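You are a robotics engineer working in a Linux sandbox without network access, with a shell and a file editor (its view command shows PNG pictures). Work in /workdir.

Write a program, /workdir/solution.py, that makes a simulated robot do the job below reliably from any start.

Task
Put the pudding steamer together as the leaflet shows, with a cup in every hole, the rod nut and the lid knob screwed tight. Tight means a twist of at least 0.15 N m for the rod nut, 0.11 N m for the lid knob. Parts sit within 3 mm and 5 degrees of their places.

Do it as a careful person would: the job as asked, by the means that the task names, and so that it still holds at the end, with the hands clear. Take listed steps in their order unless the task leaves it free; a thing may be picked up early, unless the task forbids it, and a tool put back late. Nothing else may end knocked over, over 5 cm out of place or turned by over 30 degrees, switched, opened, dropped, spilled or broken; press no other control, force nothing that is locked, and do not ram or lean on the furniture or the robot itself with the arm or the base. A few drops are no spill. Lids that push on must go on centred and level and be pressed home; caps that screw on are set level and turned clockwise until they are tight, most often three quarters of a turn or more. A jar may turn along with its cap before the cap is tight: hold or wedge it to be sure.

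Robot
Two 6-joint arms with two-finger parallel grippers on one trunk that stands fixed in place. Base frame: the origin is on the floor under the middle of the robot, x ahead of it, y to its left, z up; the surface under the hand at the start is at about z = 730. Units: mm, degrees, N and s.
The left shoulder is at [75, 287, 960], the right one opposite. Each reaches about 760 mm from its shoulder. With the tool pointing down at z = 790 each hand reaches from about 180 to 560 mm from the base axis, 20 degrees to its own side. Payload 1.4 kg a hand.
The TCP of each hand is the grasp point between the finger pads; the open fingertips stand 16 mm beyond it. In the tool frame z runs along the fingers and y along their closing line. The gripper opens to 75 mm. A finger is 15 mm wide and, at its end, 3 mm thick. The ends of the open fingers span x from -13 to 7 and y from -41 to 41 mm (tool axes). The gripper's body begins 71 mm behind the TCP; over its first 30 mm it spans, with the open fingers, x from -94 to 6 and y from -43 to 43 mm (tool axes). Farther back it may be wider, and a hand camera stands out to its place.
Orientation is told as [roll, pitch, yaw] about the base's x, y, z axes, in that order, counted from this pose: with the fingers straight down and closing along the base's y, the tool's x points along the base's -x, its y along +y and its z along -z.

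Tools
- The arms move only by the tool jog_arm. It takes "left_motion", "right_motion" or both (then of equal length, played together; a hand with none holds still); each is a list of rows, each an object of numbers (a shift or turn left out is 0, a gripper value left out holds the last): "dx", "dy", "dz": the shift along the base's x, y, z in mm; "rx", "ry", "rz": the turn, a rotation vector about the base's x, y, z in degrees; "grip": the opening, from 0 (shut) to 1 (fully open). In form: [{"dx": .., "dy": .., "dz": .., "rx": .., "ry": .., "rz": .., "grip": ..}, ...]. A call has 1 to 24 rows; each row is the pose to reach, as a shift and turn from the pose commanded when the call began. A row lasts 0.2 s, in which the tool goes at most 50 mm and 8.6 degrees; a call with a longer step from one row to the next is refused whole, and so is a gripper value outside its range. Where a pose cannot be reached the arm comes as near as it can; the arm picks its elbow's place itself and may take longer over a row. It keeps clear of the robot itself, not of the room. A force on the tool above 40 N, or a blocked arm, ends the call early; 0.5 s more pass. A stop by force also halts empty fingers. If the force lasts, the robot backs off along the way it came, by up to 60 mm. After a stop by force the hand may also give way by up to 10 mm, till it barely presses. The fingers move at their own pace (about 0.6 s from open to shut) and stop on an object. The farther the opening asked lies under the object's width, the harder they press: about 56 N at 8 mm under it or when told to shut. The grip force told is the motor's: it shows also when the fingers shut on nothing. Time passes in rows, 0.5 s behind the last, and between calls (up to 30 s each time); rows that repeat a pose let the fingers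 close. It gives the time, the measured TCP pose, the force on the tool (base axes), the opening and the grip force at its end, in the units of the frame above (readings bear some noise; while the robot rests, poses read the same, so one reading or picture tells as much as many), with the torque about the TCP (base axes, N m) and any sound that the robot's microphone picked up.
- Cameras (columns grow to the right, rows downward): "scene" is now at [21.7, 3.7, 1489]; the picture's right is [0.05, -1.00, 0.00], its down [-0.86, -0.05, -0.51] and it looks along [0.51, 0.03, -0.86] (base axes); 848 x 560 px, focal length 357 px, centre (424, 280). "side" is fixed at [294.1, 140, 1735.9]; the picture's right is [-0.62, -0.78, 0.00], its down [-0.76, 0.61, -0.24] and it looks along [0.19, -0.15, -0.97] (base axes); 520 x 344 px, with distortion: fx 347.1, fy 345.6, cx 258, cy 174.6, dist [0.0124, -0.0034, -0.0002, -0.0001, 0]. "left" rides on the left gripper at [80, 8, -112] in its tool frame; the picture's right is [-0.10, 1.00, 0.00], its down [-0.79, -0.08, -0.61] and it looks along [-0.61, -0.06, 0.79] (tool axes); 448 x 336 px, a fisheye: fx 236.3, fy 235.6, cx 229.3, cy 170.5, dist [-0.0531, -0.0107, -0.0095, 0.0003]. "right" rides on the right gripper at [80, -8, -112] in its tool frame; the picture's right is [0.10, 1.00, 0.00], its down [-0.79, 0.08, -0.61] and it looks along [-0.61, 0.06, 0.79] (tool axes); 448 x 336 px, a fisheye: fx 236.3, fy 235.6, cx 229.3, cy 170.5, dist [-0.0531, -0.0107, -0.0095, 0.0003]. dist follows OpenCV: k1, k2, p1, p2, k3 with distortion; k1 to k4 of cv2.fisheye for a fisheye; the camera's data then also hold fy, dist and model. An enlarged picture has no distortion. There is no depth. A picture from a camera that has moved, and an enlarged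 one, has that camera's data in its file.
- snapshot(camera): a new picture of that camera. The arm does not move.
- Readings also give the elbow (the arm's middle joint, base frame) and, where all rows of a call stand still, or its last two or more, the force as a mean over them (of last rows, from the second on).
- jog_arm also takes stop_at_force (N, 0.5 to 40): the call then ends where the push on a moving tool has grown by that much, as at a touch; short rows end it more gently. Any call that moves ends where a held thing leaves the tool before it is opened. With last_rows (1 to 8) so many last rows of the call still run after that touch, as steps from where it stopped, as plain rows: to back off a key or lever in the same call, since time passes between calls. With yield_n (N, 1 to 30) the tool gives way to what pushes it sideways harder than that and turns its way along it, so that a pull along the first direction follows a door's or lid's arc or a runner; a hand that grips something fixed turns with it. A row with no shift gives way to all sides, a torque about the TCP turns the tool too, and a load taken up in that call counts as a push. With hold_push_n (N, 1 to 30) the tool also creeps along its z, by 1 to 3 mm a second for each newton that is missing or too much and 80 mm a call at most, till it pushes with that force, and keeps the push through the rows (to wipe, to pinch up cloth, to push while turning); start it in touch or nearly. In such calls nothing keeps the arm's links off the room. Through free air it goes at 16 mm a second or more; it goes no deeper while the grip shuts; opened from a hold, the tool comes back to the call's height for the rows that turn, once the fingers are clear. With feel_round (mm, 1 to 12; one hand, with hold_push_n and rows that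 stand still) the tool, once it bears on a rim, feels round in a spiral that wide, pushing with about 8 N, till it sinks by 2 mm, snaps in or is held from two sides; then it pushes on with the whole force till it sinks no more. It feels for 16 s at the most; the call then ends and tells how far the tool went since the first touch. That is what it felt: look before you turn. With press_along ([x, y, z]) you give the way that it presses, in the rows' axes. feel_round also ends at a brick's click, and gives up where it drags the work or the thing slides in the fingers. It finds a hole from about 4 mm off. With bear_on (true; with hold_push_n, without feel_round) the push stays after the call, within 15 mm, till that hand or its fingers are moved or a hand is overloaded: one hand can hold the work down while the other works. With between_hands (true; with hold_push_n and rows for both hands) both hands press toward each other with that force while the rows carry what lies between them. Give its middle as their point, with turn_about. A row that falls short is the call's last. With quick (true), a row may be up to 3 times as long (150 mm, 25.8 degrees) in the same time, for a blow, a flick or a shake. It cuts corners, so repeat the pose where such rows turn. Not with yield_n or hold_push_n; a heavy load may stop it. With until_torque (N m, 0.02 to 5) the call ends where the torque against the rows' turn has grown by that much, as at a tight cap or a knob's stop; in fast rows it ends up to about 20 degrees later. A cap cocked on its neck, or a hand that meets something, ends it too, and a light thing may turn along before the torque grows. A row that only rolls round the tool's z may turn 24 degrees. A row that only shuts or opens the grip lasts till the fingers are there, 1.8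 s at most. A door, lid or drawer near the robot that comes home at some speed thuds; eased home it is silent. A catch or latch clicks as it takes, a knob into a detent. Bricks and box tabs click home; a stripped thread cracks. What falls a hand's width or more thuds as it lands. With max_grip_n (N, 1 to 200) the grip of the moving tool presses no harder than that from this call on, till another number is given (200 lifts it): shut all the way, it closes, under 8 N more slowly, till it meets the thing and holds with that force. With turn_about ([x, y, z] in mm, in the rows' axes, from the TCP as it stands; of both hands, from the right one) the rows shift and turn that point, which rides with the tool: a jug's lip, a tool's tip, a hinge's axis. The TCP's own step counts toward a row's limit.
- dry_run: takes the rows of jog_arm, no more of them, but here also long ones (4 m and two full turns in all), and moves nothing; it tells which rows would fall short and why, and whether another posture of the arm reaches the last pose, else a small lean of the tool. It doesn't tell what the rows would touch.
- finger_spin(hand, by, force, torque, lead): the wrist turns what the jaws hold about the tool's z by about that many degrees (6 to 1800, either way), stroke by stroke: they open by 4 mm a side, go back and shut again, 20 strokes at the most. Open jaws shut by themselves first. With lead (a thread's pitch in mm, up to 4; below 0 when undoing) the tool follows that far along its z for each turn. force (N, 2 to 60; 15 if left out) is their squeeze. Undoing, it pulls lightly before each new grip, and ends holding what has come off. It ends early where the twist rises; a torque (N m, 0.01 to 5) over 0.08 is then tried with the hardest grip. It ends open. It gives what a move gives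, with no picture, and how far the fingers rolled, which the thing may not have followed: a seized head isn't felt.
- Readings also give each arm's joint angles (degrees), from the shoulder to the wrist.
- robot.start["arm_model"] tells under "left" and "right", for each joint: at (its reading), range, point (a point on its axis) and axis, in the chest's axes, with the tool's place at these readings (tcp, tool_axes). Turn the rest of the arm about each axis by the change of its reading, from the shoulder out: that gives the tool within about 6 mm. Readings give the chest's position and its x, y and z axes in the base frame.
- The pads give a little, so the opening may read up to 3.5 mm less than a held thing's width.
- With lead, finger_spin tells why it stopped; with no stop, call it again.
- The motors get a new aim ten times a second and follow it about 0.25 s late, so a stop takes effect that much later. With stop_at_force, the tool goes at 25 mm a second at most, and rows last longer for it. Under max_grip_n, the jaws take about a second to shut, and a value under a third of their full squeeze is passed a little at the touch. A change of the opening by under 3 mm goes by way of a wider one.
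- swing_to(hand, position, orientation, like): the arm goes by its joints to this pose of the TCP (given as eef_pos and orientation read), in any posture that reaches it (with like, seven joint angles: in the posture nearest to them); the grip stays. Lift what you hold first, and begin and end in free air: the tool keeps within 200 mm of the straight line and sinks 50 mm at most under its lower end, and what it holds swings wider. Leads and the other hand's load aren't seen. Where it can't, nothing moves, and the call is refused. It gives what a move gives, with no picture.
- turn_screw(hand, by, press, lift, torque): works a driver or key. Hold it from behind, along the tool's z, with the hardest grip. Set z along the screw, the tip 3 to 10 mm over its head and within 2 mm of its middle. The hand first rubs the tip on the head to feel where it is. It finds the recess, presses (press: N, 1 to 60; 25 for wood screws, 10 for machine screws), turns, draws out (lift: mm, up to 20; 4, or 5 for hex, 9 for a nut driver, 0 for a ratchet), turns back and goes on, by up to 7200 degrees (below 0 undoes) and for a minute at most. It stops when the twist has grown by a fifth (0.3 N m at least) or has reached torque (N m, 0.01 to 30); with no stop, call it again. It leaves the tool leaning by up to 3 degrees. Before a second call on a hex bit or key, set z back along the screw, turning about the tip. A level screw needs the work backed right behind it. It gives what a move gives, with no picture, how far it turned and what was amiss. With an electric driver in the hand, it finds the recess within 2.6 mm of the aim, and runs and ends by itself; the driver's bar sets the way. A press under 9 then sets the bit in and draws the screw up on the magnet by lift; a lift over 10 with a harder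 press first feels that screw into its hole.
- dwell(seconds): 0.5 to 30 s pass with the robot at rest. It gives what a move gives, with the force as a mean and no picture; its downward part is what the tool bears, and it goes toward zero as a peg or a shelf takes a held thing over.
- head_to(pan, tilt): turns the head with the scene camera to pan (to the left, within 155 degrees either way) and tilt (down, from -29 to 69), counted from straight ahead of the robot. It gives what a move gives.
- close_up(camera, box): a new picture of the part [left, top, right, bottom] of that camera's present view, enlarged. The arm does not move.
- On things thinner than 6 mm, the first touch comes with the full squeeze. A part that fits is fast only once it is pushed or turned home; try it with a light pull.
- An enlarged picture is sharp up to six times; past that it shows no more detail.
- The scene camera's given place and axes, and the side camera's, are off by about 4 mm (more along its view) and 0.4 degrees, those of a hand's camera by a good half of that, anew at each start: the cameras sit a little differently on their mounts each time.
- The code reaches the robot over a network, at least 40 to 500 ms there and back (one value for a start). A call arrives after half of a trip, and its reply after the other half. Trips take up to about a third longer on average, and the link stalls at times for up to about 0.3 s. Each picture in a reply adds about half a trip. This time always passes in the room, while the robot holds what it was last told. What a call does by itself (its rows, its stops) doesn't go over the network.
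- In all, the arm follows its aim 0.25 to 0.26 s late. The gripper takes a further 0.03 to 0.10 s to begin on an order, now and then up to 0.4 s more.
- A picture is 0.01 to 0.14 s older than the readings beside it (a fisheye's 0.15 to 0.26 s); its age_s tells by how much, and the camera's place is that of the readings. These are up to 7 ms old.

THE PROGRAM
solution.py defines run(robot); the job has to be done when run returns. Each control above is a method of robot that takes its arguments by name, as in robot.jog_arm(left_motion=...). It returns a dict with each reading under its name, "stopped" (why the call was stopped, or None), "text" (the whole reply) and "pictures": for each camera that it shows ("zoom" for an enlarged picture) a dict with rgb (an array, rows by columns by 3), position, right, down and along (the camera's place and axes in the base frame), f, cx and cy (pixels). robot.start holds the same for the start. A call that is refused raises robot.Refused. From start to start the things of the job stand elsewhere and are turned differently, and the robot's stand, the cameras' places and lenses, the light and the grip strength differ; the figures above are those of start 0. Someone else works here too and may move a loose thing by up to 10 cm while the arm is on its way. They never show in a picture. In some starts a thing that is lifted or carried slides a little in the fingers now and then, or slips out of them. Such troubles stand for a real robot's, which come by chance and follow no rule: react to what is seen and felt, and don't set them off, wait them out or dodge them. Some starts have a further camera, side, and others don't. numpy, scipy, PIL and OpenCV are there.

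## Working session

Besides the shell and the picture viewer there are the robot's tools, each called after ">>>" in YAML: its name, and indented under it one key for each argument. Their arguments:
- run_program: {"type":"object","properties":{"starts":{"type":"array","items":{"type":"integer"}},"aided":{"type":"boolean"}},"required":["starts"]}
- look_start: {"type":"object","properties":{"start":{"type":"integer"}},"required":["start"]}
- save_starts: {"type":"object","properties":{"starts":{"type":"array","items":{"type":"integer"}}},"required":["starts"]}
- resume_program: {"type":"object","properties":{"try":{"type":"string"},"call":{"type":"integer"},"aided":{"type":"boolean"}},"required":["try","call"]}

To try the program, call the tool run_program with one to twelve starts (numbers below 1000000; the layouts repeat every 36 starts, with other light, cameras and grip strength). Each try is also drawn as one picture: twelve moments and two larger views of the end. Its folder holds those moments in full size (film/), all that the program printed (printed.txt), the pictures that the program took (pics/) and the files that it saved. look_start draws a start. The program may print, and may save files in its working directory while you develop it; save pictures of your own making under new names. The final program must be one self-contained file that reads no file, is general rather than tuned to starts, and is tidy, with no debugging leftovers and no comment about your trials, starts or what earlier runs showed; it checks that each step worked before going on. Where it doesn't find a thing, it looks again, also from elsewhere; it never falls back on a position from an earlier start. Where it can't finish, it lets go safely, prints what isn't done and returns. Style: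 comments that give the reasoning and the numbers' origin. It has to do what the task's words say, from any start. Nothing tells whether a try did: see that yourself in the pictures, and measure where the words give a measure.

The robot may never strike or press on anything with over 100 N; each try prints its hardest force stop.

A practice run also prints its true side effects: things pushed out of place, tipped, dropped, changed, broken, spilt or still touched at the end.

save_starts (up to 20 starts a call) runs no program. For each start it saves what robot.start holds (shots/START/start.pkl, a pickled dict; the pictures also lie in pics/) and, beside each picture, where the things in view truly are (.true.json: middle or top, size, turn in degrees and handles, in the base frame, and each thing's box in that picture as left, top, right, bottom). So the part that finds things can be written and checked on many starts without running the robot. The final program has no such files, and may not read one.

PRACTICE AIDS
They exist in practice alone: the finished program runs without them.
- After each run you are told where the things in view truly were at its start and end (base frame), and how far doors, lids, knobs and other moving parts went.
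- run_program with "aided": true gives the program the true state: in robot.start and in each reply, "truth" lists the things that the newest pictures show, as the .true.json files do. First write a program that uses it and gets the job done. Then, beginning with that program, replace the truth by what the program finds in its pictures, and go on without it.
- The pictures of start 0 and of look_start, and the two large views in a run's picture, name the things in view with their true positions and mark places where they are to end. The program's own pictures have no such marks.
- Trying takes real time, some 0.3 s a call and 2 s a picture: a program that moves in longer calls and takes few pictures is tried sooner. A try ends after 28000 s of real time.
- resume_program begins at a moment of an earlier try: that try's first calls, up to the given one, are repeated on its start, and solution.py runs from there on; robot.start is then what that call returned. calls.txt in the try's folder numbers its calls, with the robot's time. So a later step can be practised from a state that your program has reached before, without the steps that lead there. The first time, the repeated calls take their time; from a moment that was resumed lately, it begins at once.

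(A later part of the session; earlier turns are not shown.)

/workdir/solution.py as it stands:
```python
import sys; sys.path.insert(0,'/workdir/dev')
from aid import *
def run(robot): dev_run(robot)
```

```bash
cd /workdir; sed -n 1,260p src/s8_hands.py
```

```text
# ======================================================================================
# Picking parts up and putting them down, with a look before each touch and one after it.
# ======================================================================================

# Where a part is tried next when it does not go in: mm along the camera's line of sight, which is
# the least sure, and across it. The chamfers take up about 1.3 mm.
TRIES = [(0, 0), (-1.7, 0), (1.7, 0), (-3.4, 0), (3.4, 0), (0, 1.7), (0, -1.7), (-1.7, -1.7), (1.7, 1.7), (-1.7, 1.7), (1.7, -1.7)]

TWIST_MARGIN = 0.06  # the wrist's friction adds up to 0.04 N m to the reading, and the rest is for its noise
OFF_CENTRE = 1.5  # of the 3 mm allowed; the cameras tell it to about 0.7 mm

# Places for a hand to look from, above all parts: the arm's turn outward from the board's middle, its reach,
# the height over the table, the hand's own turn outward, and its pitch.
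NEAR_VIEWS = [(15, 340, 185, 0, 5), (5, 420, 175, -25, 25), (0, 370, 160, 35, 20)]
FAR_VIEWS = [(35, 450, 170, -70, 10), (0, 440, 170, 0, 15), (10, 440, 170, 70, 10)]


class Hands:
    def __init__(self, link, scene):
        self.link, self.scene = link, scene
        self.arms = [Arm(link, name) for name in ("left", "right")]
        self.planner = Planner(scene, self.arms)

    # ---- looking ----

    def pictures(self, arm, focus=()):
        """A picture of the hand's camera and, if points are given, an enlarged one that holds them.
        The joints sometimes creep on for a second after a move, and the pictures are then taken again."""
        for _ in range(5):
            before = arm.read()
            pictures = [Picture(self.link.snapshot(arm.name))]
            pixels = pictures[0].project(carry(inverse(arm.pose() @ arm.mount), np.reshape(focus, (-1, 3))))
            pixels = pixels[pictures[0].inside(pixels, -40)]
            if len(pixels):
                half = np.clip(np.ptp(pixels, axis=0).max() / 2 + 12, 38, 130)
                middle = np.clip((pixels.min(0) + pixels.max(0)) / 2, half, [447 - half, 335 - half])
                pictures.append(Picture(self.link.close_up(arm.name, np.r_[middle - half, middle + half])))
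            if length(step_between(before, arm.read())) < 0.3:
                break
        return pictures

    def find_fingers(self, arm):
        """Measure where the camera sits from the fingers' outline: its given place is off by 2 to 4 mm."""
        tips = carry(arm.pose(), [[5, -50, 16], [5, 50, 16], [5, 0, -25]])
        camera, fingers = Body(arm.mount), Body(np.eye(4), shape=Gripper(arm.opening()))
        fit = Fit(self.pictures(arm, tips), camera, [fingers], [Freedom([camera], [3, 3, 3, 0.25, 0.25, 0.25])])
        if fit.search().refine().support(fingers) < 0.5:
            return False
        arm.mount = fit.pose_of(camera)
        return True

    def locate(self, arm, pictures, freedoms=()):
        """Fit the camera to all known parts, and move those that have a freedom to where they are seen."""
        tool, before, slopes = arm.expect()
        camera = Body(tool @ arm.mount)
        screens = [Body(tool, shape=Gripper(arm.opening()))]
        if arm.held:
            screens.append(Body(tool @ arm.held.pose, arm.held.name))
        parts = [self.scene.board] + self.scene.parts
        root = np.linalg.cholesky(before)
        fit = Fit(pictures, camera, parts, [Freedom([camera] + screens, root, tool[:3, 3]), *freedoms], screens,
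                  [Freedom([part], part.doubt, part.middle()) for part in parts]).search().refine()
        if sum(fit.count(part) for part in parts if fit.support(part) > 0.5) < min(40, sum(map(fit.count, parts)) / 2 - 5):
            raise Trouble(f"the {arm.name} hand's camera does not show what was expected")
        arm.learn(slopes, before, root @ fit.state[:6], root @ fit.spread[:6, :6] @ root.T)
        for part in parts:
            part.pose = fit.pose_of(part, minor=False)
        return fit

    def look_at(self, arm, part, doubt, play=1.0):
        """See where a part at rest is and, if it is on the steamer, how that has moved."""
        freedoms = self.scene.play(play) * self.scene.in_pan(part) + [Freedom([part], doubt, part.middle())]
        support = self.locate(arm, self.pictures(arm, part.skin()), freedoms).support(part)
        if support < 0.45:
            raise Trouble(f"the {part.name} is not where it was expected: {support:.0%} of its edges are seen")

    def inspect_held(self, arm, pictures):
        """Fit the pose of the held part in the tool's axes, searching wider if it has slid in the fingers.
        The lid hangs level from its stud, and its mirroring wall would only mislead about its lean."""
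        held, fingers = arm.held, Body(np.eye(4), shape=Gripper(arm.opening()))
        if abs(arm.opening() - HANDLING[held.name].width) > 4.5:
            raise Trouble(f"the {held.name} has left the fingers")
        doubt = np.array([2, 0.7, 2] + ([0.2] * 3 if held.name == "lid" else [1.5, 3, 1.5]))
        screens = [fingers] + [Body(inverse(arm.pose()) @ pan.pose, "pan") for pan in self.scene.stack()[:1]]
        fit = None
        for scale in (1, 2.5, 4):
            wider = Fit(pictures, Body(arm.mount), [held], [Freedom([held], doubt * [scale, 1, scale, 1, scale, 1], PINCH)], screens)
            if wider.search().refine().support(held) > (fit.support(held) + 0.05 if fit else -1):
                fit = wider
            if fit.support(held) > 0.65:
                break
        if fit.support(held) < 0.35:
            raise Trouble(f"the {held.name} is not seen in the fingers")
        held.pose = fit.pose_of(held)

    def go_to_view(self, arm, turn_out, reach, rise, aside, pitch):
        yaw = heading(self.scene.board.place() - arm.shoulder) + turn_out * arm.side
        place = (arm.shoulder + reach * toward(yaw)) * [1, 1, 0] + (TABLE + rise) * UP
        self.make_way(arm)
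        self.travel(arm, pose(tool_axes(yaw + aside * arm.side, pitch), place), FULL_OPENING)

    def calibrate(self, arm):
        """Learn where an arm's camera sits, and the arm's errors."""
        fingers_found = False
        for view in NEAR_VIEWS:
            self.go_to_view(arm, *view)
            fingers_found = fingers_found or self.find_fingers(arm)
            self.locate(arm, self.pictures(arm))
        arm.calibrated = True

    def look_round(self):
        """Look for missing parts with the hands' cameras, which see behind what hides them from the head."""
        for arm, view in itertools.product(self.arms, FAR_VIEWS + NEAR_VIEWS[:1]):
            if self.scene.missing():
                self.go_to_view(arm, *view)
                pictures = self.pictures(arm)
                self.locate(arm, pictures)
                camera, fingers = Body(arm.pose() @ arm.mount), Body(arm.pose(), shape=Gripper(arm.opening()))
                survey = Survey(self.scene, pictures[0], camera, self.scene.parts, [fingers])
                self.scene.parts += survey.search(self.scene.missing(), lambda part: self.pictures(arm, part.skin())[-1])

    # ---- moving ----

    @staticmethod
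    def lifted(arm, tool, height):
        """The pose raised to this height, and drawn in toward the shoulder if it is out of reach there."""
        inward = unit((arm.shoulder - tool[:3, 3]) * [1, 1, 0])
        for draw in range(0, 120, 10):
            raised = shifted(tool, max(0, height - tool[2, 3]) * UP + draw * inward)
            if arm.reaches(raised, margin=1):
                return raised
        return tool

    def travel(self, arm, goal, grip=None):
        """Go up, across and down to the goal, so that the hand and what it holds pass over everything."""
        start = arm.pose()
        hang, reach = (HANDLING[arm.held.name].height + 15, arm.held.shape.radius + 60) if arm.held else (25, 110)
        height = max(self.scene.highest(start[:3, 3], goal[:3, 3], reach) + hang + 20, min(start[2, 3], goal[2, 3]))
        first, last = self.lifted(arm, start, height), self.lifted(arm, goal, height)
        rising = [joints for joints in map(arm.joints_for, arm.straight(start, first)) if joints is not None] or [arm.target]
        falling = arm.postures([goal] + arm.straight(goal, last))[::-1]
        across = []
        for share in np.linspace(0, 1, 9)[1:-1]:
            joints = rising[-1] + share * (falling[0] - rising[-1])
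            raised = arm.joints_for(self.lifted(arm, arm.true_pose(joints), height))
            across.append(joints if raised is None else raised)
        arm.follow(rising + across + falling, 30.0 if arm.held else 45.0, grip)

    def park(self, arm):
        """To the arm's own side, clear of the board and of the head's view. A held part stays upright."""
        axes = tool_axes(0, np.clip(upright_pitch(arm.held.pose), 0, 55) if arm.held else 0)
        goal = pose(axes, [270, 470 * arm.side, 990] + (axes - DOWN) @ HAND)
        if length(arm.pose()[:3, 3] - goal[:3, 3]) > 30:
            self.travel(arm, goal)

    def make_way(self, arm):
        for other in self.arms:
            if other is not arm:
                self.park(other)

    # ---- taking ----

    def approach(self, arm, part, hold):
        """Bring the open fingers round a part."""
        way, lean = way_off(part), 0 if abs(part.pose[2, 2]) > 0.9999 else 3
        doubt = np.array([2.5, 2.5, 0, lean, lean, 2 + lean])
        if self.scene.in_pan(part):
            doubt = np.array([0, 0, 1, 0, 0, 0]) if part in self.scene.stack() else np.array([2.5, 2.5, 2.5, 3, 3, 3])
        above = headroom(part, part.pose @ inverse(hold))

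        def tool(rise):
            return shifted(part.pose @ inverse(hold), rise * way)

        self.planner.attempt = (arm, part.name, tool(0)[:3, :3])
        self.make_way(arm)
        self.travel(arm, tool(above + RUN_UP), wide_opening(part.name))
        self.scene.ruled_out.append((part.name, part.middle()))
        self.look_at(arm, part, doubt, 2)
        self.scene.ruled_out.pop()
        for _ in range(3):
            arm.land(tool(above), point=PINCH)
            arm.sink(tool(0), 8.0)
            if not self.planner.blind(arm, tool(0)):
                self.look_at(arm, part, doubt / 2)
            miss = carry(inverse(tool(0)) @ arm.pose(), PINCH) - PINCH
            if (abs(miss) < [3, 4, 3]).all():  # a pad is 10 mm wide at its end, and the fingers centre the part
                return
            arm.slide(tool(above), 8.0)
        raise Trouble(f"the fingers came to rest {length(miss):.0f} mm from their place on the {part.name}")

    @staticmethod
    def pinch(arm, name, squeeze):
        for _ in range(2):  # the gripper is sometimes late
            arm.grip(0, squeeze)
            if arm.opening() < HANDLING[name].width + 2:
                break
        if abs(arm.opening() - HANDLING[name].width) > 4.5:
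            raise Trouble(f"the fingers closed to {arm.opening():.0f} mm on the {name}")

    def pick(self, part, move):
        arm, handling = move.arm, HANDLING[part.name]
        self.approach(arm, part, move.hold)
        self.pinch(arm, part.name, handling.squeeze)
        hold = inverse(arm.pose()) @ part.pose
        arm.held = Body(shifted(hold, [0, -carry(hold, handling.height * UP)[1], 0]), part.name)  # the fingers centre it
        self.scene.parts.remove(part)
        self.scene.last_held = part.name
        lifted = shifted(arm.pose(), 35 * UP)
        arm.slide(shifted(lifted, 35 * UP) if self.planner.blind(arm, lifted) else lifted, 8.0)
        self.inspect_held(arm, self.pictures(arm, carry(arm.pose(), arm.held.skin())))

    # ---- putting ----

    def let_go(self, arm, rest, opening):
        """Take off any push, open and rise. Returns the part, which should now have this pose."""
        part = Body(rest, arm.held.name)
        if arm.miss()[2] > 5:
            arm.slide(arm.pose(), 5.0)
        arm.grip(opening)
        arm.held = None
        self.scene.parts.append(part)
        arm.slide(shifted(arm.pose(), 40 * UP), 8.0)
        return part

    def set_down(self, move):
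        """Put the held part on a free spot of the board."""
        arm = move.arm
        goal = move.goal @ inverse(move.hold)
        goal = shifted(goal, (move.goal[2, 3] + (arm.held.shape.skin @ move.goal[2, :3]).min() - carry(goal, arm.held.skin())[:, 2].min()) * UP)
        self.travel(arm, shifted(goal, 25 * UP))
        self.locate(arm, self.pictures(arm))
        arm.land(shifted(goal, 10 * UP), 2.0, 2)
        arm.sink(shifted(goal, -2 * UP), 5.0)
        part = self.let_go(arm, move.rest, wide_opening(arm.held.name))
        self.look_at(arm, part, [4, 4, 0, 0, 0, 2 if standing(part) else 8])

    @staticmethod
    def pass_gate(arm, aim, look, top, play, threaded):
        """Lower the held part through a narrow place; aim gives the tool's pose for a shift from the seat.
        Returns the sideways shift with which it went in.

        Where the part is stopped tells how far the camera misjudges distances, and so also how far the aim is off
        along its line of sight. A threaded part sinks by only 4 to 6 mm, so it first taps the thread's end on purpose,
        and the camera has to confirm that it has sunk, rather than tipped in the fingers."""
        def height():
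            return (carry(arm.pose(), arm.held.place()) - carry(aim(shift), arm.held.place()))[2]

        sight = unit(aim(np.zeros(3))[:3, :3] @ (arm.held.place() - arm.mount[:3, 3]))
        ahead = unit(sight * [1, 1, 0])
        slope = length(sight[:2]) * -sight[2] / (sight[2] ** 2 + 1 / 9)  # least squares, with a touch three times as sure as the camera
        error = None
        for count, (forward, aside) in enumerate([(0, 5.5)] * threaded + TRIES):
            shift = (forward - slope * (error or 0)) * ahead + aside * np.cross(UP, ahead) + (top + (error or 0)) * UP
            arm.land(aim(shift + 4.5 * UP), play, 5, arm.held.place())
            for depth in (8,) if aside > 5 else (10, 14):
                arm.slide(aim(shift - depth * UP), 5.0)
                if aside < 5 and height() < (-2.6 if threaded else -4):
                    if threaded:
                        look(1, top)
                    if height() < -1.8:
```

```bash
cd /workdir; sed -n 261,520p src/s8_hands.py
```

```text
                        return shift * [1, 1, 0]
                if height() > -1:  # any lower, it may be only the joints' friction that holds it up
                    break
            if error is None:
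                error = float(np.clip(height(), -3.5, 3.5))
            arm.slide(aim(shift + 5 * UP), 5.0)
            if count:  # the touch may have moved the part in the fingers, or the steamer
                look(1, top)
        raise Trouble(f"the {arm.held.name} does not go into its place")

    @staticmethod
    def lower(arm, aim, shift, seat):
        """Lower the held part from its last gate till it barely touches its seat: a push would also shove it aside.
        Where it sticks on the way, the hand circles a little; if that does not help, its own weight may."""
        def height():
            return carry(arm.pose(), arm.held.place())[2] - seat.place()[2]

        for _ in range(6):
            goal = max(height() - 22, -2)  # 22 mm beyond a stop, the arm presses with about 15 N
            arm.slide(aim(shift + goal * UP), 8.0)
            if height() < 4:
                return
            if height() > goal + 8:
                arm.follow(arm.postures([aim(shift + 2 * toward(angle) + (height() - 6) * UP) for angle in range(0, 720, 60)]))

    def put(self, arm, seat):
        """Bring the held part to its seat, let it go, and see that it sits."""
        held, gates = arm.held, HANDLING[seat.name].gates
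        threaded = seat.name in THREADS

        def delivery():
            yaw = self.planner.delivery(arm, held.pose, seat, reserve=False)[1]
            if yaw is None:
                raise Trouble(f"the {seat.name} cannot be brought to its seat as it is held")
            return yaw

        def aim(shift, angle=0):
            return pose(rz(yaw + angle), seat.target() + shift) @ inverse(held.pose)

        def look(play, gate):
            below = carry(pose(place=seat.place() + (gate - 12) * UP), held.shape.skin)
            pictures = self.pictures(arm, np.r_[carry(arm.pose(), held.skin()), below])
            self.inspect_held(arm, pictures)
            base = self.scene.one(seat.base)
            fit = self.locate(arm, pictures, self.scene.play(play))
            if fit.count(base) > 20 and fit.support(base) < 0.35:
                raise Trouble(f"the {seat.base} is not where it was seen")

        yaw, hover = delivery(), gates[0][0] + HOVER
        self.travel(arm, aim((hover + RUN_UP) * UP))
        arm.land(aim(hover * UP), 3.0, 2)
        look(2, gates[0][0])
        if seat.yaws() is not None or not arm.reaches(aim(hover * UP), aim(0 * UP), margin=1):
            yaw = delivery()
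        for top, play in gates:
            arm.land(aim((top + 4.5) * UP), 2 * play, 3, held.place())
            look(1, top)
            shift = self.pass_gate(arm, aim, look, top, play, threaded)
        height = gates[0][0] - 5 if threaded else 0
        try:
            if threaded:
                arm.follow(arm.postures([aim(shift + height * UP, -angle) for angle in np.linspace(0, FIRST_TURN, 10)]),
                           press=THREADS[seat.name].push)
            else:
                self.lower(arm, aim, shift, seat)
        finally:  # drawn back from here, the part might take the steamer along
            part = self.let_go(arm, pose(rz(yaw), seat.target() + height * UP), narrow_opening(seat.name))
        seat.part = part  # if it has dragged the steamer along, the two have moved as one
        try:
            self.look_at(arm, part, [1.5, 1.5, 1.5, 1, 1, 2], 1.5)
        finally:
            seat.vacate()
        if not seat.fill(part):
            raise Trouble(f"the {part.name} sits {length(part.place() - seat.place()):.0f} mm off its seat "
                          f"and leans by {lean_of(part.pose):.0f} degrees")

    # ---- screwing ----

    def screw(self, seat):
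        """Run a threaded part down in clockwise strokes, watching the gap under it close, then tighten it."""
        part, thread, height = seat.part, THREADS[seat.name], HANDLING[seat.name].height
        arm, pitch, half = self.planner.strokes(part)
        outward = heading(part.place() - arm.shoulder)

        def tool(aside, rise=0):
            return pinching(part.place(height + rise), tool_axes(outward + aside, pitch))

        def arc(start, end, rise=0):
            return arm.postures([tool(aside, rise) for aside in np.linspace(start, end, 2 + int(abs(end - start) / 10))])

        self.approach(arm, part, inverse(tool(half)) @ part.pose)
        advance, gaps, push = thread.pitch * half / 180, [], thread.firm_push
        while len(gaps) < 15 + 10 / advance:
            gaps.append(part.place()[2] - seat.place()[2])
            stalled = len(gaps) > 8 and np.mean(gaps[-8:-5]) - np.mean(gaps[-3:]) < advance
            if stalled and gaps[-1] > 2.5:
                if gaps[0] - gaps[-1] < 1.5 and gaps[-1] > HANDLING[seat.name].gates[0][0] - 7.5:
                    seat.vacate()  # it has never caught, and can be lifted off
                raise Trouble(f"the {seat.name} does not run down its thread, and stands {gaps[-1]:.0f} mm high")
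            firm = stalled or gaps[-1] < 1.0
            arm.slide(tool(half))
            self.pinch(arm, seat.name, 200 if firm else 18)
            end, twist = -half, 0
            if firm:
                end, twist = self.tighten(arm, tool, half, push, thread.twist)
                push = min(push + 2 * (twist > thread.twist), thread.firm_push + 5)
            else:
                arm.follow(arc(half, end), press=thread.push)
            part.pose = shifted(part.pose, -min(advance, max(gaps[-1], 0)) * UP)
            arm.slide(tool(end))
            arm.grip(HANDLING[seat.name].width + 13)
            arm.follow(arc(end, half, 3) + arm.postures([tool(half)]))
            if firm and seat.name == "nut":
                self.scene.find_turn(self.pictures(arm), Body(arm.pose() @ arm.mount), 2)
            self.look_at(arm, part, [0, 0, 1, 0, 0, 0], 1.5 if firm else 1)
            if twist > thread.twist + TWIST_MARGIN and part.place()[2] - seat.place()[2] < 2:
                seat.done = True
                arm.slide(tool(half, 40), 8.0)
                return
        raise Trouble(f"the {seat.name} does not come tight")

    @staticmethod
    def tighten(arm, tool, half, push, wanted):
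        """One stroke in short steps, pressing hard. Returns where it ended, and the twist as a median of its last four steps."""
        arm.slide(tool(half), press=push)
        twists = [0] * 3
        for aside in np.arange(half - 10, -half - 1, -10):
            arm.follow(arm.postures([tool(aside)]), press=push)
            twists.append(arm.reading("torque")[2])
            if np.median(twists[-4:]) > wanted + TWIST_MARGIN:
                break
        return aside, np.median(twists[-4:])

    # ---- moving the stack ----

    def stack_grip(self, move):
        """The handle for the tiers, which is their rod or the nut on it, and an arm and a hold that can make this step with them."""
        fitted = {part.name: part for part in self.scene.stack()}
        handle = fitted.get("nut", fitted["footed tier"])
        rise = 13 * ("flat tier" in fitted and "nut" not in fitted)  # the flat tier's hub leaves only the rod's end free

        def strain(option):
            tools = [nudged(handle.pose, share * move) @ inverse(option[1]) for share in (0.5, 1)]
            return max(self.planner.strain(option[0], tool, narrow_opening(handle.name), 40, spare=self.scene.stack()) for tool in tools)

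        for _, (arm, hold) in self.planner.grips(handle, strain, rise=rise):
            return handle, arm, hold
        raise Trouble("no arm can move the tiers")

    def take_stack(self, move):
        handle, arm, hold = self.stack_grip(move)
        self.approach(arm, handle, hold)
        self.pinch(arm, handle.name, 200)
        return arm

    def leave_stack(self, arm, play, press=0.0):
        arm.grip(arm.opening() + 12, press=press)
        arm.slide(shifted(arm.pose(), 35 * UP), 8.0)
        self.see_stack(arm, play)

    def inspect_stack(self):
        handle, arm, hold = self.stack_grip(np.zeros(6))
        self.make_way(arm)
        self.travel(arm, shifted(handle.pose @ inverse(hold), 35 * UP), wide_opening(handle.name))
        self.see_stack(arm, 2)

    def see_stack(self, arm, play):
        """Look at the pan and the tiers. Tiers that stand on their feet meet two thirds or more of their
        edges as drawn; those that have caught on the pan's ledge lean by 4 degrees or more, and meet under half."""
        pan, tier = self.scene.one("pan"), self.scene.one("footed tier")
        load, pictures = self.scene.load_of(tier), self.pictures(arm, pan.skin())
        fit = self.locate(arm, pictures, self.scene.play(play))
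        if any(fit.support(part) < 0.6 for part in load if part.name.endswith("tier") and fit.count(part) > 60):
            fit = self.locate(arm, pictures, self.scene.play(play) + [Freedom(load, [2, 2, 3, 4, 4, 0], tier.middle())])
        if fit.support(pan) < 0.45:
            raise Trouble("the pan is not where it was expected")
        if lean_of(tier.pose) < 2:
            self.scene.move_load(tier, pose(rz(yaw_of(tier)), np.r_[tier.middle()[:2], self.scene.seats[0].place()[2]]))

    def pull_pan(self, pull):
        """Slide the pan over the board by the footed tier, which bears against its wall."""
        arm = self.take_stack(np.r_[pull, 0, 0, 0])
        start, pan = arm.pose(), self.scene.one("pan")
        try:
            arm.slide(shifted(start, pull), 10.0, press=2)
            arm.slide(shifted(start, pull - arm.miss()[:3] * [1, 1, 0]), 10.0, press=2)  # the drag holds the hand back
        finally:
            self.scene.move_load(pan, shifted(pan.pose, (arm.pose() - start)[:3, 3] * [1, 1, 0]))
        arm.slide(arm.pose())
        self.leave_stack(arm, 3)

    def tiers_off(self):
        """The step that stands the tiers in the pan's middle and, once the nut is on, turns them as the leaflet shows
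        them: with a cup square to the handles. That turn is clockwise, so as not to undo the nut."""
        tier, pan = self.scene.one("footed tier"), self.scene.one("pan")
        angle = wrap(yaw_of(pan) + 30 - yaw_of(tier) + 22, 60) - 22 if any(part.name == "nut" for part in self.scene.stack()) else 0
        return step_between(tier.pose, pose(rz(yaw_of(tier) + angle), self.scene.seats[0].place()))

    def shift_tiers(self, arm):
        """Take the weight off the pinched tiers and stand them in their place. They have to stay below the pan's ledge,
        8 mm up, or they may catch on it; so the hand only bobs by 4 mm, to loosen its joints, till it sees them there."""
        tier = self.scene.one("footed tier")
        start, step = arm.pose(), self.tiers_off()
        weight = sum(0.9 if part.name.endswith("tier") else 0.15 for part in self.scene.load_of(tier))  # in N, by the force readings
        # Tiers that have caught on the ledge are drawn off it before they sink.
        tools = [nudged(start, step * ([share] * 2 + [share ** 8] + [share] * 3), tier.place()) for share in np.linspace(0, 1, 9)]
        arm.follow(arm.postures([shifted(tool, 2 * UP) for tool in tools]), press=-weight)
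        self.scene.move_load(tier, nudged(tier.pose, step))
        for _ in range(6):
            arm.follow(arm.postures([shifted(tools[-1], rise * UP) for rise in (2.5, 2.5, 0.5, -1.5)]), press=-weight)
            self.see_stack(arm, 1.5)
            off = self.tiers_off()
            if (length(off[:2]) < 0.8 and abs(off[5]) < 2) or lean_of(tier.pose) > 2:
                break
            arm.aim = nudged(arm.aim, -0.7 * off * [1, 1, 0, 0, 0, 1])
        self.leave_stack(arm, 1.5, -weight)

    def centre_tiers(self, tolerance):
        def within(distance, angle):
            return length(self.tiers_off()[:2]) < distance and length(self.tiers_off()[3:]) < angle

        for _ in range(4):
            if within(tolerance, 3):
                return
            arm = self.take_stack(self.tiers_off())
            self.see_stack(arm, 1.5)
            self.shift_tiers(arm)
        if not within(tolerance + 0.8, 4):
            raise Trouble(f"the tiers stand {length(self.tiers_off()[:2]):.1f} mm off the pan's middle "
                          f"and lean by {lean_of(self.scene.one('footed tier').pose):.0f} degrees")

    # ---- after trouble ----

    @staticmethod
    def loosen(arm):
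        """Forget a part that has left the fingers, and let go of what has to stay where it is."""
        if arm.held and abs(arm.opening() - HANDLING[arm.held.name].width) < 4.5:
            return
        arm.held = None
        if arm.pose()[2, 3] < TABLE + 190:
            arm.slide(arm.pose())
            arm.grip(min(arm.opening() + 10, 66) if arm.reading("gripper_force") > 3 else arm.opening())

    def put_aside(self, arm):
        """Put what an arm holds down on the board, upright if it can."""
        if not arm.held:
            return
        spots = self.planner.spots(arm, arm.held.name, [])
        for lying in (False, True):
            for move in self.planner.set_downs(arm, arm.held.name, arm.held.pose, spots, lying):
                return self.set_down(move)
        raise Trouble(f"there is no room to put the {arm.held.name} down")

    def let_go_if_low(self, arm):
        """Release a part that has been stopped on its way down: it then rests on whatever stopped it."""
        if arm.held and carry(arm.pose(), arm.held.skin())[:, 2].min() < TABLE + 60:
            self.let_go(arm, arm.pose() @ arm.held.pose, wide_opening(arm.held.name))
```

```bash
cd /workdir; python3 dev/build.py; md5sum solution.py /tmp/built_v7.py; rm -rf /tmp/src_v7; cp -r src /tmp/src_v7; grep -nE 'open\(|pickle|import |truth' solution.py
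```

```text
unused arg edges_from frame
unused arg edges_from eye
undefined set()
2251 lines; longest 149
1a827f40933b66f3bb7781520dbcd687  solution.py
1a827f40933b66f3bb7781520dbcd687  /tmp/built_v7.py
12:import heapq
13:import itertools
14:from collections import namedtuple
16:import cv2
17:import numpy as np
18:from scipy.spatial import KDTree
```

>>> run_program:
  starts: [20,21,22,23]

```text
start 20: the program ran to its end; ended at 1877 s after 917 calls; force stops 0; side effects: none; picture: runs/046_start20/film.png
truly, at the start (base frame, mm): steamer pan middle [540.0, -120.0, 765.0], turned -90.0 degrees; footed tier middle [373.0, -110.0, 788.0], turned -90.0 degrees; spacer tube middle [265.0, -235.0, 737.0], turned 86.0 degrees; flat tier middle [512.0, -338.0, 750.0], turned -117.0 degrees; pudding cup middle [332.0, 163.0, 758.0], turned 90.0 degrees; pudding cup middle [315.0, 87.0, 758.0], turned -26.0 degrees; pudding cup middle [332.0, 1.0, 758.0], turned 90.0 degrees; pudding cup middle [406.0, 172.0, 758.0], turned 117.0 degrees; pudding cup middle [413.0, 82.0, 758.0], turned 90.0 degrees; pudding cup middle [413.0, 1.0, 758.0], turned 90.0 degrees; domed lid middle [576.0, 116.0, 791.0], turned 76.0 degrees; rod nut middle [388.0, -303.0, 751.0], turned 43.0 degrees; lid knob middle [351.0, -361.0, 756.0], turned -170.0 degrees; steamer board middle [465.0, -120.0, 741.0], turned -90.0 degrees; green t-shirt middle [436.0, 340.0, 760.0], its own corners (two of the hem, then the upper outer ends) [[457.0, 385.0, 736.0], [423.0, 333.0, 761.0], [525.0, 429.0, 736.0], [353.0, 370.0, 735.0]], the middle of its top edge [533.0, 260.0, 737.0], 20% lying open; folded maroon t-shirt middle [485.0, -573.0, 761.0], turned -89.0 degrees
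truly, at the end (base frame, mm): steamer pan middle [493.0, -77.0, 765.0], turned -90.0 degrees; footed tier middle [493.0, -77.0, 791.0], turned -148.0 degrees; spacer tube middle [493.0, -77.0, 790.0], turned -5.0 degrees; flat tier middle [494.0, -77.0, 818.0], turned -149.0 degrees; pudding cup middle [454.0, -78.0, 809.0], turned -29.0 degrees; pudding cup middle [453.0, -78.0, 766.0], turned -136.0 degrees; pudding cup middle [515.0, -111.0, 766.0], turned 7.0 degrees; pudding cup middle [513.0, -41.0, 766.0], turned 58.0 degrees; pudding cup middle [515.0, -111.0, 809.0], turned 4.0 degrees; pudding cup middle [515.0, -41.0, 809.0], turned 69.0 degrees; domed lid middle [493.0, -78.0, 825.0], turned 32.0 degrees; rod nut middle [493.0, -77.0, 836.0], turned 35.0 degrees; lid knob middle [493.0, -78.0, 878.0], turned -124.0 degrees; green t-shirt middle [436.0, 340.0, 760.0], its own corners (two of the hem, then the upper outer ends) [[457.0, 385.0, 736.0], [423.0, 333.0, 761.0], [525.0, 429.0, 736.0], [353.0, 370.0, 735.0]], the middle of its top edge [533.0, 260.0, 737.0], 20% lying open; folded maroon t-shirt middle [485.0, -573.0, 761.0], turned -89.0 degrees; folded grey t-shirt middle [493.0, -568.0, 740.0], turned -91.0 degrees
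Setback: the right arm stopped: stopped in row 8 (right hand): the held thing left the tool; the commanded pose is now the measured one.
Setback: the cup is not where it was expected: 0% of its edges are seen.
Setback: the right arm stopped: stopped in row 7 (right hand): the held thing left the tool; the commanded pose is now the measured one.
The steamer is put together.

start 21: the program ran to its end; ended at 1466 s after 764 calls; force stops 0; side effects: none; picture: runs/046_start21/film.png
truly, at the start (base frame, mm): steamer pan middle [590.0, 30.0, 765.0], turned -90.0 degrees; footed tier middle [423.0, 40.0, 788.0], turned -90.0 degrees; spacer tube middle [488.0, -265.0, 762.0], turned 144.0 degrees; flat tier middle [590.0, -192.0, 750.0], turned -90.0 degrees; pudding cup middle [353.0, 308.0, 758.0], turned -39.0 degrees; pudding cup middle [382.0, 232.0, 758.0], turned 90.0 degrees; pudding cup middle [351.0, 159.0, 758.0], turned -19.0 degrees; pudding cup middle [467.0, 330.0, 758.0], turned 171.0 degrees; pudding cup middle [463.0, 232.0, 758.0], turned 90.0 degrees; pudding cup middle [463.0, 151.0, 758.0], turned 90.0 degrees; domed lid middle [594.0, 260.0, 791.0], turned 174.0 degrees; rod nut middle [366.0, -68.0, 751.0], turned 153.0 degrees; lid knob middle [432.0, -259.0, 756.0], turned 126.0 degrees; green t-shirt middle [486.0, 490.0, 760.0], its own corners (two of the hem, then the upper outer ends) [[507.0, 535.0, 736.0], [472.0, 483.0, 761.0], [575.0, 579.0, 736.0], [403.0, 520.0, 735.0]], the middle of its top edge [583.0, 410.0, 737.0], 20% lying open; steamer board middle [515.0, 30.0, 741.0], turned -90.0 degrees; wash tray middle [612.0, 490.0, 755.0], turned -90.0 degrees
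truly, at the end (base frame, mm): steamer pan middle [490.0, -44.0, 765.0], turned -94.0 degrees; footed tier middle [490.0, -44.0, 791.0], turned 27.0 degrees; spacer tube middle [490.0, -44.0, 790.0], turned -84.0 degrees; flat tier middle [490.0, -44.0, 818.0], turned 28.0 degrees; pudding cup middle [467.0, -78.0, 766.0], turned 35.0 degrees; pudding cup middle [469.0, -78.0, 809.0], turned 180.0 degrees; pudding cup middle [471.0, -7.0, 766.0], turned 65.0 degrees; pudding cup middle [530.0, -44.0, 809.0], turned -145.0 degrees; pudding cup middle [471.0, -6.0, 809.0], turned 177.0 degrees; pudding cup middle [531.0, -44.0, 766.0], turned 170.0 degrees; domed lid middle [489.0, -44.0, 825.0], turned 130.0 degrees; rod nut middle [490.0, -44.0, 836.0], turned -90.0 degrees; lid knob middle [489.0, -44.0, 878.0], turned -174.0 degrees; green t-shirt middle [486.0, 490.0, 760.0], its own corners (two of the hem, then the upper outer ends) [[507.0, 535.0, 736.0], [472.0, 483.0, 761.0], [575.0, 579.0, 736.0], [403.0, 520.0, 735.0]], the middle of its top edge [583.0, 410.0, 737.0], 20% lying open; folded maroon t-shirt middle [535.0, -423.0, 761.0], turned -89.0 degrees; folded grey t-shirt middle [543.0, -418.0, 740.0], turned -91.0 degrees
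The steamer is put together.

start 22: the program ran to its end; ended at 1448 s after 911 calls; force stops 0; side effects: none; picture: runs/046_start22/film.png
truly, at the start (base frame, mm): steamer pan middle [590.0, 30.0, 765.0], turned -90.0 degrees; footed tier middle [423.0, 40.0, 788.0], turned -90.0 degrees; spacer tube middle [485.0, -128.0, 762.0], turned 66.0 degrees; flat tier middle [590.0, -192.0, 750.0], turned -90.0 degrees; pudding cup middle [382.0, 313.0, 758.0], turned 90.0 degrees; pudding cup middle [382.0, 232.0, 758.0], turned 90.0 degrees; pudding cup middle [322.0, 148.0, 752.0], turned 94.0 degrees; pudding cup middle [463.0, 313.0, 758.0], turned 90.0 degrees; pudding cup middle [463.0, 232.0, 758.0], turned 90.0 degrees; pudding cup middle [463.0, 151.0, 758.0], turned 90.0 degrees; domed lid middle [595.0, 252.0, 791.0], turned 90.0 degrees; rod nut middle [456.0, -221.0, 751.0], turned -102.0 degrees; lid knob middle [325.0, -100.0, 744.0], turned 85.0 degrees; steamer board middle [515.0, 30.0, 741.0], turned -90.0 degrees
truly, at the end (base frame, mm): steamer pan middle [474.0, 6.0, 765.0], turned -92.0 degrees; footed tier middle [474.0, 5.0, 791.0], turned -151.0 degrees; spacer tube middle [474.0, 5.0, 790.0], turned -35.0 degrees; flat tier middle [475.0, 5.0, 818.0], turned -136.0 degrees; pudding cup middle [493.0, 40.0, 766.0], turned -8.0 degrees; pudding cup middle [494.0, -31.0, 766.0], turned 43.0 degrees; pudding cup middle [434.0, -5.0, 809.0], turned 33.0 degrees; pudding cup middle [433.0, 5.0, 766.0], turned -68.0 degrees; pudding cup middle [505.0, -25.0, 809.0], turned 11.0 degrees; pudding cup middle [485.0, 44.0, 809.0], turned 20.0 degrees; domed lid middle [475.0, 6.0, 825.0], turned 39.0 degrees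; rod nut middle [474.0, 5.0, 836.0], turned -142.0 degrees; lid knob middle [475.0, 6.0, 878.0], turned 104.0 degrees; green t-shirt middle [486.0, 490.0, 760.0], its own corners (two of the hem, then the upper outer ends) [[507.0, 535.0, 736.0], [473.0, 483.0, 761.0], [575.0, 579.0, 736.0], [403.0, 520.0, 735.0]], the middle of its top edge [583.0, 410.0, 737.0], 20% lying open; folded maroon t-shirt middle [535.0, -423.0, 761.0], turned -89.0 degrees; folded grey t-shirt middle [543.0, -418.0, 740.0], turned -91.0 degrees
Setback: the cup is not where it was expected: 6% of its edges are seen.
Setback: the cup is not where it was expected: 21% of its edges are seen.
The steamer is put together.

start 23: the program ran to its end; ended at 1274 s after 799 calls; force stops 0; side effects: none; picture: runs/046_start23/film.png
truly, at the start (base frame, mm): steamer pan middle [590.0, -70.0, 765.0], turned -90.0 degrees; footed tier middle [423.0, -60.0, 788.0], turned -90.0 degrees; spacer tube middle [465.0, -280.0, 762.0], turned -173.0 degrees; flat tier middle [619.0, -275.0, 750.0], turned -179.0 degrees; pudding cup middle [326.0, 213.0, 751.0], turned -120.0 degrees; pudding cup middle [323.0, 123.0, 751.0], turned 56.0 degrees; pudding cup middle [382.0, 51.0, 758.0], turned 90.0 degrees; pudding cup middle [463.0, 213.0, 758.0], turned 90.0 degrees; pudding cup middle [463.0, 132.0, 758.0], turned 90.0 degrees; pudding cup middle [463.0, 51.0, 758.0], turned 90.0 degrees; domed lid middle [595.0, 152.0, 791.0], turned 90.0 degrees; rod nut middle [485.0, -334.0, 751.0], turned -42.0 degrees; lid knob middle [328.0, -383.0, 744.0], turned 171.0 degrees; steamer board middle [515.0, -70.0, 741.0], turned -90.0 degrees; folded maroon t-shirt middle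 [535.0, -523.0, 761.0], turned -89.0 degrees; folded grey t-shirt middle [543.0, -518.0, 740.0], turned -91.0 degrees
truly, at the end (base frame, mm): steamer pan middle [443.0, -99.0, 765.0], turned -92.0 degrees; footed tier middle [443.0, -99.0, 791.0], turned 30.0 degrees; spacer tube middle [443.0, -99.0, 790.0], turned -18.0 degrees; flat tier middle [444.0, -99.0, 818.0], turned 29.0 degrees; pudding cup middle [485.0, -99.0, 766.0], turned -24.0 degrees; pudding cup middle [424.0, -63.0, 809.0], turned 14.0 degrees; pudding cup middle [423.0, -135.0, 766.0], turned -142.0 degrees; pudding cup middle [423.0, -134.0, 809.0], turned -166.0 degrees; pudding cup middle [483.0, -100.0, 809.0], turned -164.0 degrees; pudding cup middle [422.0, -62.0, 766.0], turned -156.0 degrees; domed lid middle [442.0, -100.0, 825.0], turned 32.0 degrees; rod nut middle [443.0, -99.0, 836.0], turned 141.0 degrees; lid knob middle [442.0, -100.0, 878.0], turned -126.0 degrees; green t-shirt middle [486.0, 390.0, 760.0], its own corners (two of the hem, then the upper outer ends) [[507.0, 435.0, 736.0], [473.0, 383.0, 761.0], [575.0, 479.0, 736.0], [403.0, 420.0, 735.0]], the middle of its top edge [583.0, 310.0, 737.0], 20% lying open; folded maroon t-shirt middle [535.0, -523.0, 761.0], turned -89.0 degrees; folded grey t-shirt middle [543.0, -518.0, 740.0], turned -91.0 degrees
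The steamer is put together.
```

```bash
cd /workdir; md5sum solution.py; ls runs/046_start22 | head; ls runs/046_start22/pics | wc -l; cat runs/046_start22/printed.txt; head -5 runs/046_start22/calls.txt; wc -l runs/046_start22/calls.txt; cat dev/pics.py; cat dev/yaws2.py
```

```text
1a827f40933b66f3bb7781520dbcd687  solution.py
calls.txt
film
film.png
pics
printed.txt
solution.py
644
Setback: the cup is not where it was expected: 6% of its edges are seen.
Setback: the cup is not where it was expected: 21% of its edges are seen.
The steamer is put together.
1 4.4 s jog_arm
2 8.9 s jog_arm
3 10.1 s head_to
4 10.2 s snapshot
5 10.6 s close_up
911 runs/046_start22/calls.txt
import sys; sys.path.insert(0,'/workdir/dev')
from lib import *
d='/workdir/runs/'+sys.argv[1]+'/pics/'; S=int(sys.argv[2]); cols=int(sys.argv[3])
import glob
fs=[glob.glob(d+f'{int(n):03d}_*.png')[0] for n in sys.argv[4:]]
ims=[]
for f in fs:
    im=Image.open(f).convert('RGB'); ims.append(np.array(im.resize((S*im.width//max(im.size),S*im.height//max(im.size)),Image.LANCZOS)))
sheet(ims,cols,labels=[os.path.basename(f) for f in fs])
from lib import *
import glob
for d in sys.argv[1:]:
    last=None; print(d)
    for f in sorted(glob.glob(f'/workdir/runs/{d}/*locate.pkl')+glob.glob(f'/workdir/runs/{d}/*head_picture.pkl')):
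        a=load(f); P={n:p for n,_,p,_ in a['parts']}
        if not a['truth'] or 'flat tier' not in P or 'pan' not in P or level_distance(P['flat tier'][:3,3],P['pan'][:3,3])>10: continue
        T={NAMES.get(t['name']):t for t in a['truth']}
        if not all(k in T for k in('pan','flat tier','footed tier')): continue
        e=[heading(P[k][:3,0]) for k in ('footed tier','flat tier')]; t=[T['footed tier']['yaw']+90,T['flat tier']['yaw']+90]
        v=np.array([wrap(e[0]-t[0],120),wrap(e[1]-t[1],120),wrap(t[1]-t[0],120)])
        if last is None or abs(v-last).max()>1.6: print(' ',os.path.basename(f)[:4],'err footed %.1f flat %.1f | true diff %.0f | true footed %.0f'%(*v,wrap(t[0],120))); last=v
```

View /workdir/runs/046_start22/film.png

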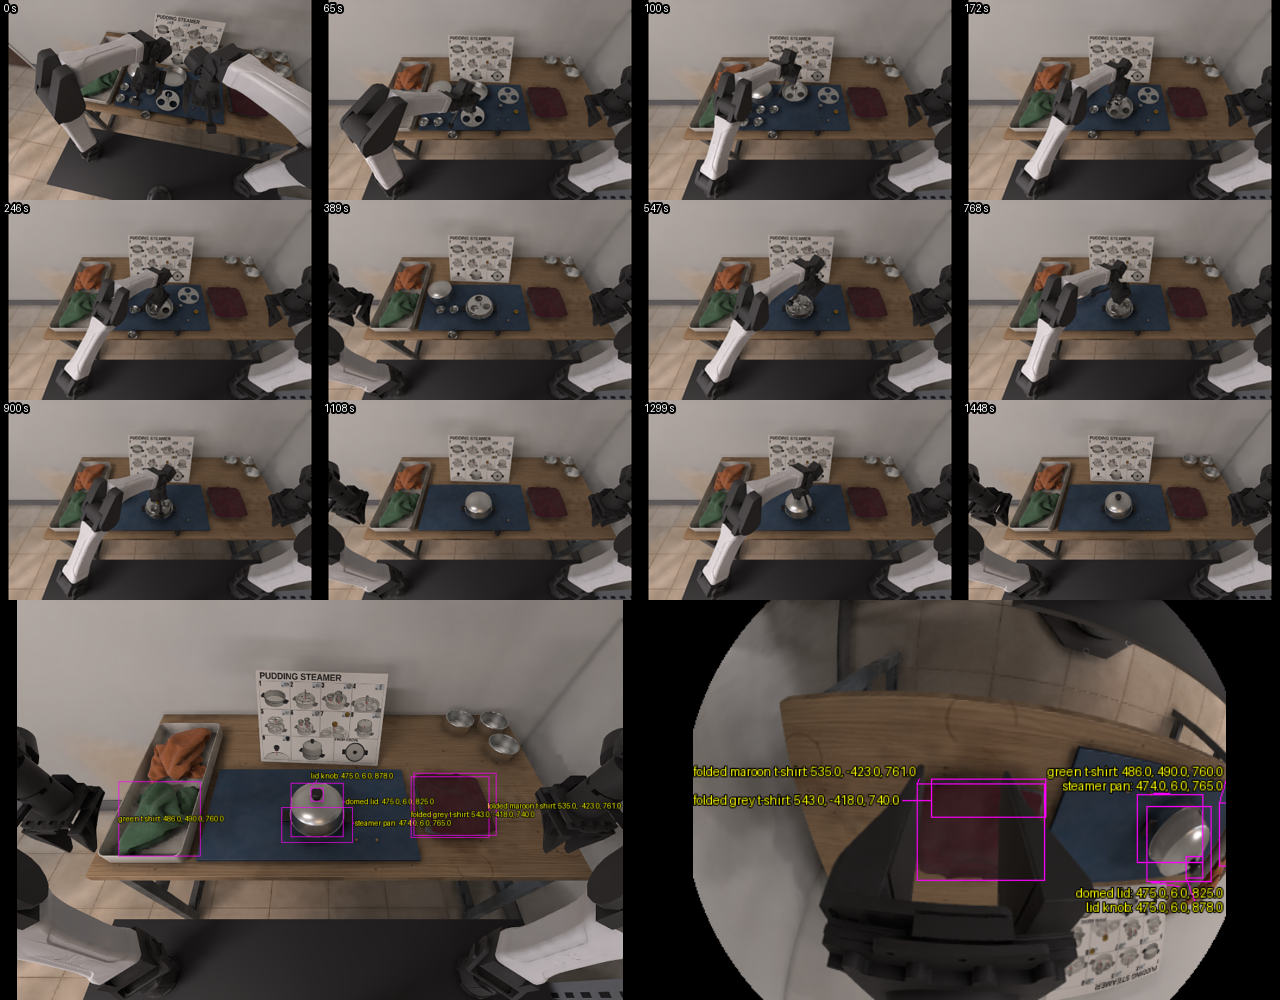

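```bash
cd /workdir; ls runs/046_start22/pics/*.png | xargs -n1 basename | sed 's/.png//' | tr '\n' ' ' | sed 's/_zoom/z/g; s/_left/L/g; s/_right/R/g; s/_scene/S/g'; echo; grep -n snapshot runs/046_start22/calls.txt | awk '{printf "%s ", $2}' ; echo; cat runs/046_start22/pics/200_*.json | head -c 700
```

```text
000L 000R 000S 000_side 005S 006z 007z 008z 009z 010z 011z 014L 015z 016L 018L 021L 025R 026z 027R 029R 032R 036L 037z 042L 043z 047L 048z 053L 054z 057L 058z 063L 064z 074L 075z 077L 078z 085L 086z 094L 095z 098L 099z 103S 104z 105z 106z 107z 108z 109z 112L 113z 116L 117z 121L 122z 127L 128z 130L 131z 138L 139z 141L 142z 149L 150z 152L 153z 157L 158z 160L 161z 163L 164z 167L 168z 171L 172z 177L 178z 182L 183z 187L 188z 190L 191z 198L 199z 203L 204z 210L 211z 215L 216z 220L 221z 223L 224z 231L 232z 236R 237z 240R 241z 244R 245z 248R 249z 253R 254z 266R 267z 269R 270z 273R 274z 277R 278z 283R 284z 286R 287z 295R 296z 300L 301z 306L 307z 310L 311z 315L 316z 318L 319z 326L 327z 329L 330z 334L 335z 338L 339z 342L 343z 345L 346z 352L 353z 356L 357z 360L 361z 364L 365z 367L 372L 373z 377L 378z 381L 382z 385L 386z 389L 390z 392L 393z 412L 413z 418S 419z 420z 421z 422z 423z 424z 426R 427z 431R 432z 435R 436z 439R 440z 442R 443z 450R 451z 453R 454z 457R 458z 461R 462z 465R 466z 471R 472z 483R 484z 488R 489z 493L 494z 498L 499z 508L 509z 519L 520z 529L 530z 540L 541z 550L 551z 561L 562z 571L 572z 582L 583z 592L 593z 603L 604z 613L 614z 624L 625z 634L 635z 644L 645z 655L 656z 665L 666z 676L 677z 697L 698L 699z 702L 703z 705L 706z 710L 711z 714L 715z 718L 719z 721L 722z 725L 726z 728L 729z 732L 733z 736L 737z 742L 743z 745L 746z 751L 752z 758L 759z 764R 765z 768R 769z 772R 773z 777R 778z 780R 781z 796R 797z 805R 806z 810R 811z 814L 815z 820L 821z 830L 831z 841L 842z 851L 852z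 861L 862z 871L 872z 882L 883z 892L 893z 902L 903z 913L 914z 923L 924z 944L 945z 959L 960z 963S 964z 965z 966z 967z 968z 969z 
10.2 30.7 31.2 34.4 37.6 45.5 46.0 49.2 52.4 62.6 68.3 72.3 80.7 82.9 88.6 100.6 104.2 113.4 125.4 135.7 141.7 154.4 157.9 162.9 172.0 174.3 182.9 187.1 196.5 198.5 203.4 205.6 207.8 211.9 220.1 227.7 232.7 241.5 244.0 252.6 264.1 273.1 277.9 286.7 289.3 297.9 309.4 313.3 318.0 324.2 328.7 345.8 351.2 355.0 359.0 366.9 369.1 381.6 392.5 399.6 404.7 411.0 413.5 423.9 429.1 433.0 438.0 444.1 446.4 455.1 463.2 467.5 472.5 477.1 484.1 492.8 496.3 501.4 509.2 511.9 545.1 552.7 561.4 566.8 572.0 577.5 580.1 588.7 593.6 597.5 602.1 608.3 614.3 631.9 640.9 650.7 655.9 676.6 696.9 717.4 737.9 758.5 778.8 799.2 819.7 840.1 860.8 881.0 901.3 922.6 942.8 963.4 983.7 1004.0 1030.9 1032.1 1038.3 1041.9 1047.6 1049.7 1054.6 1056.8 1060.9 1066.2 1069.9 1073.8 1084.0 1086.6 1094.5 1102.8 1115.1 1118.9 1123.5 1132.6 1135.2 1158.2 1168.3 1177.0 1186.6 1193.8 1214.3 1234.4 1254.7 1275.2 1295.4 1315.6 1335.9 1355.9 1375.9 1396.2 1422.6 1440.0 1447.0 cat: 'runs/046_start22/pics/200_*.json': No such file or directory
```

```bash
cd /workdir/dev; rm -f /tmp/m.png; python3 pics.py 046_start22 330 4 296 319 327 330 346 365 367 393 413 450 484 493 499 520 677 699; ls -la /tmp/m.png
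```

```text
-rw-r--r-- 1 agent agent 2194999 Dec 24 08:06 /tmp/m.png
```

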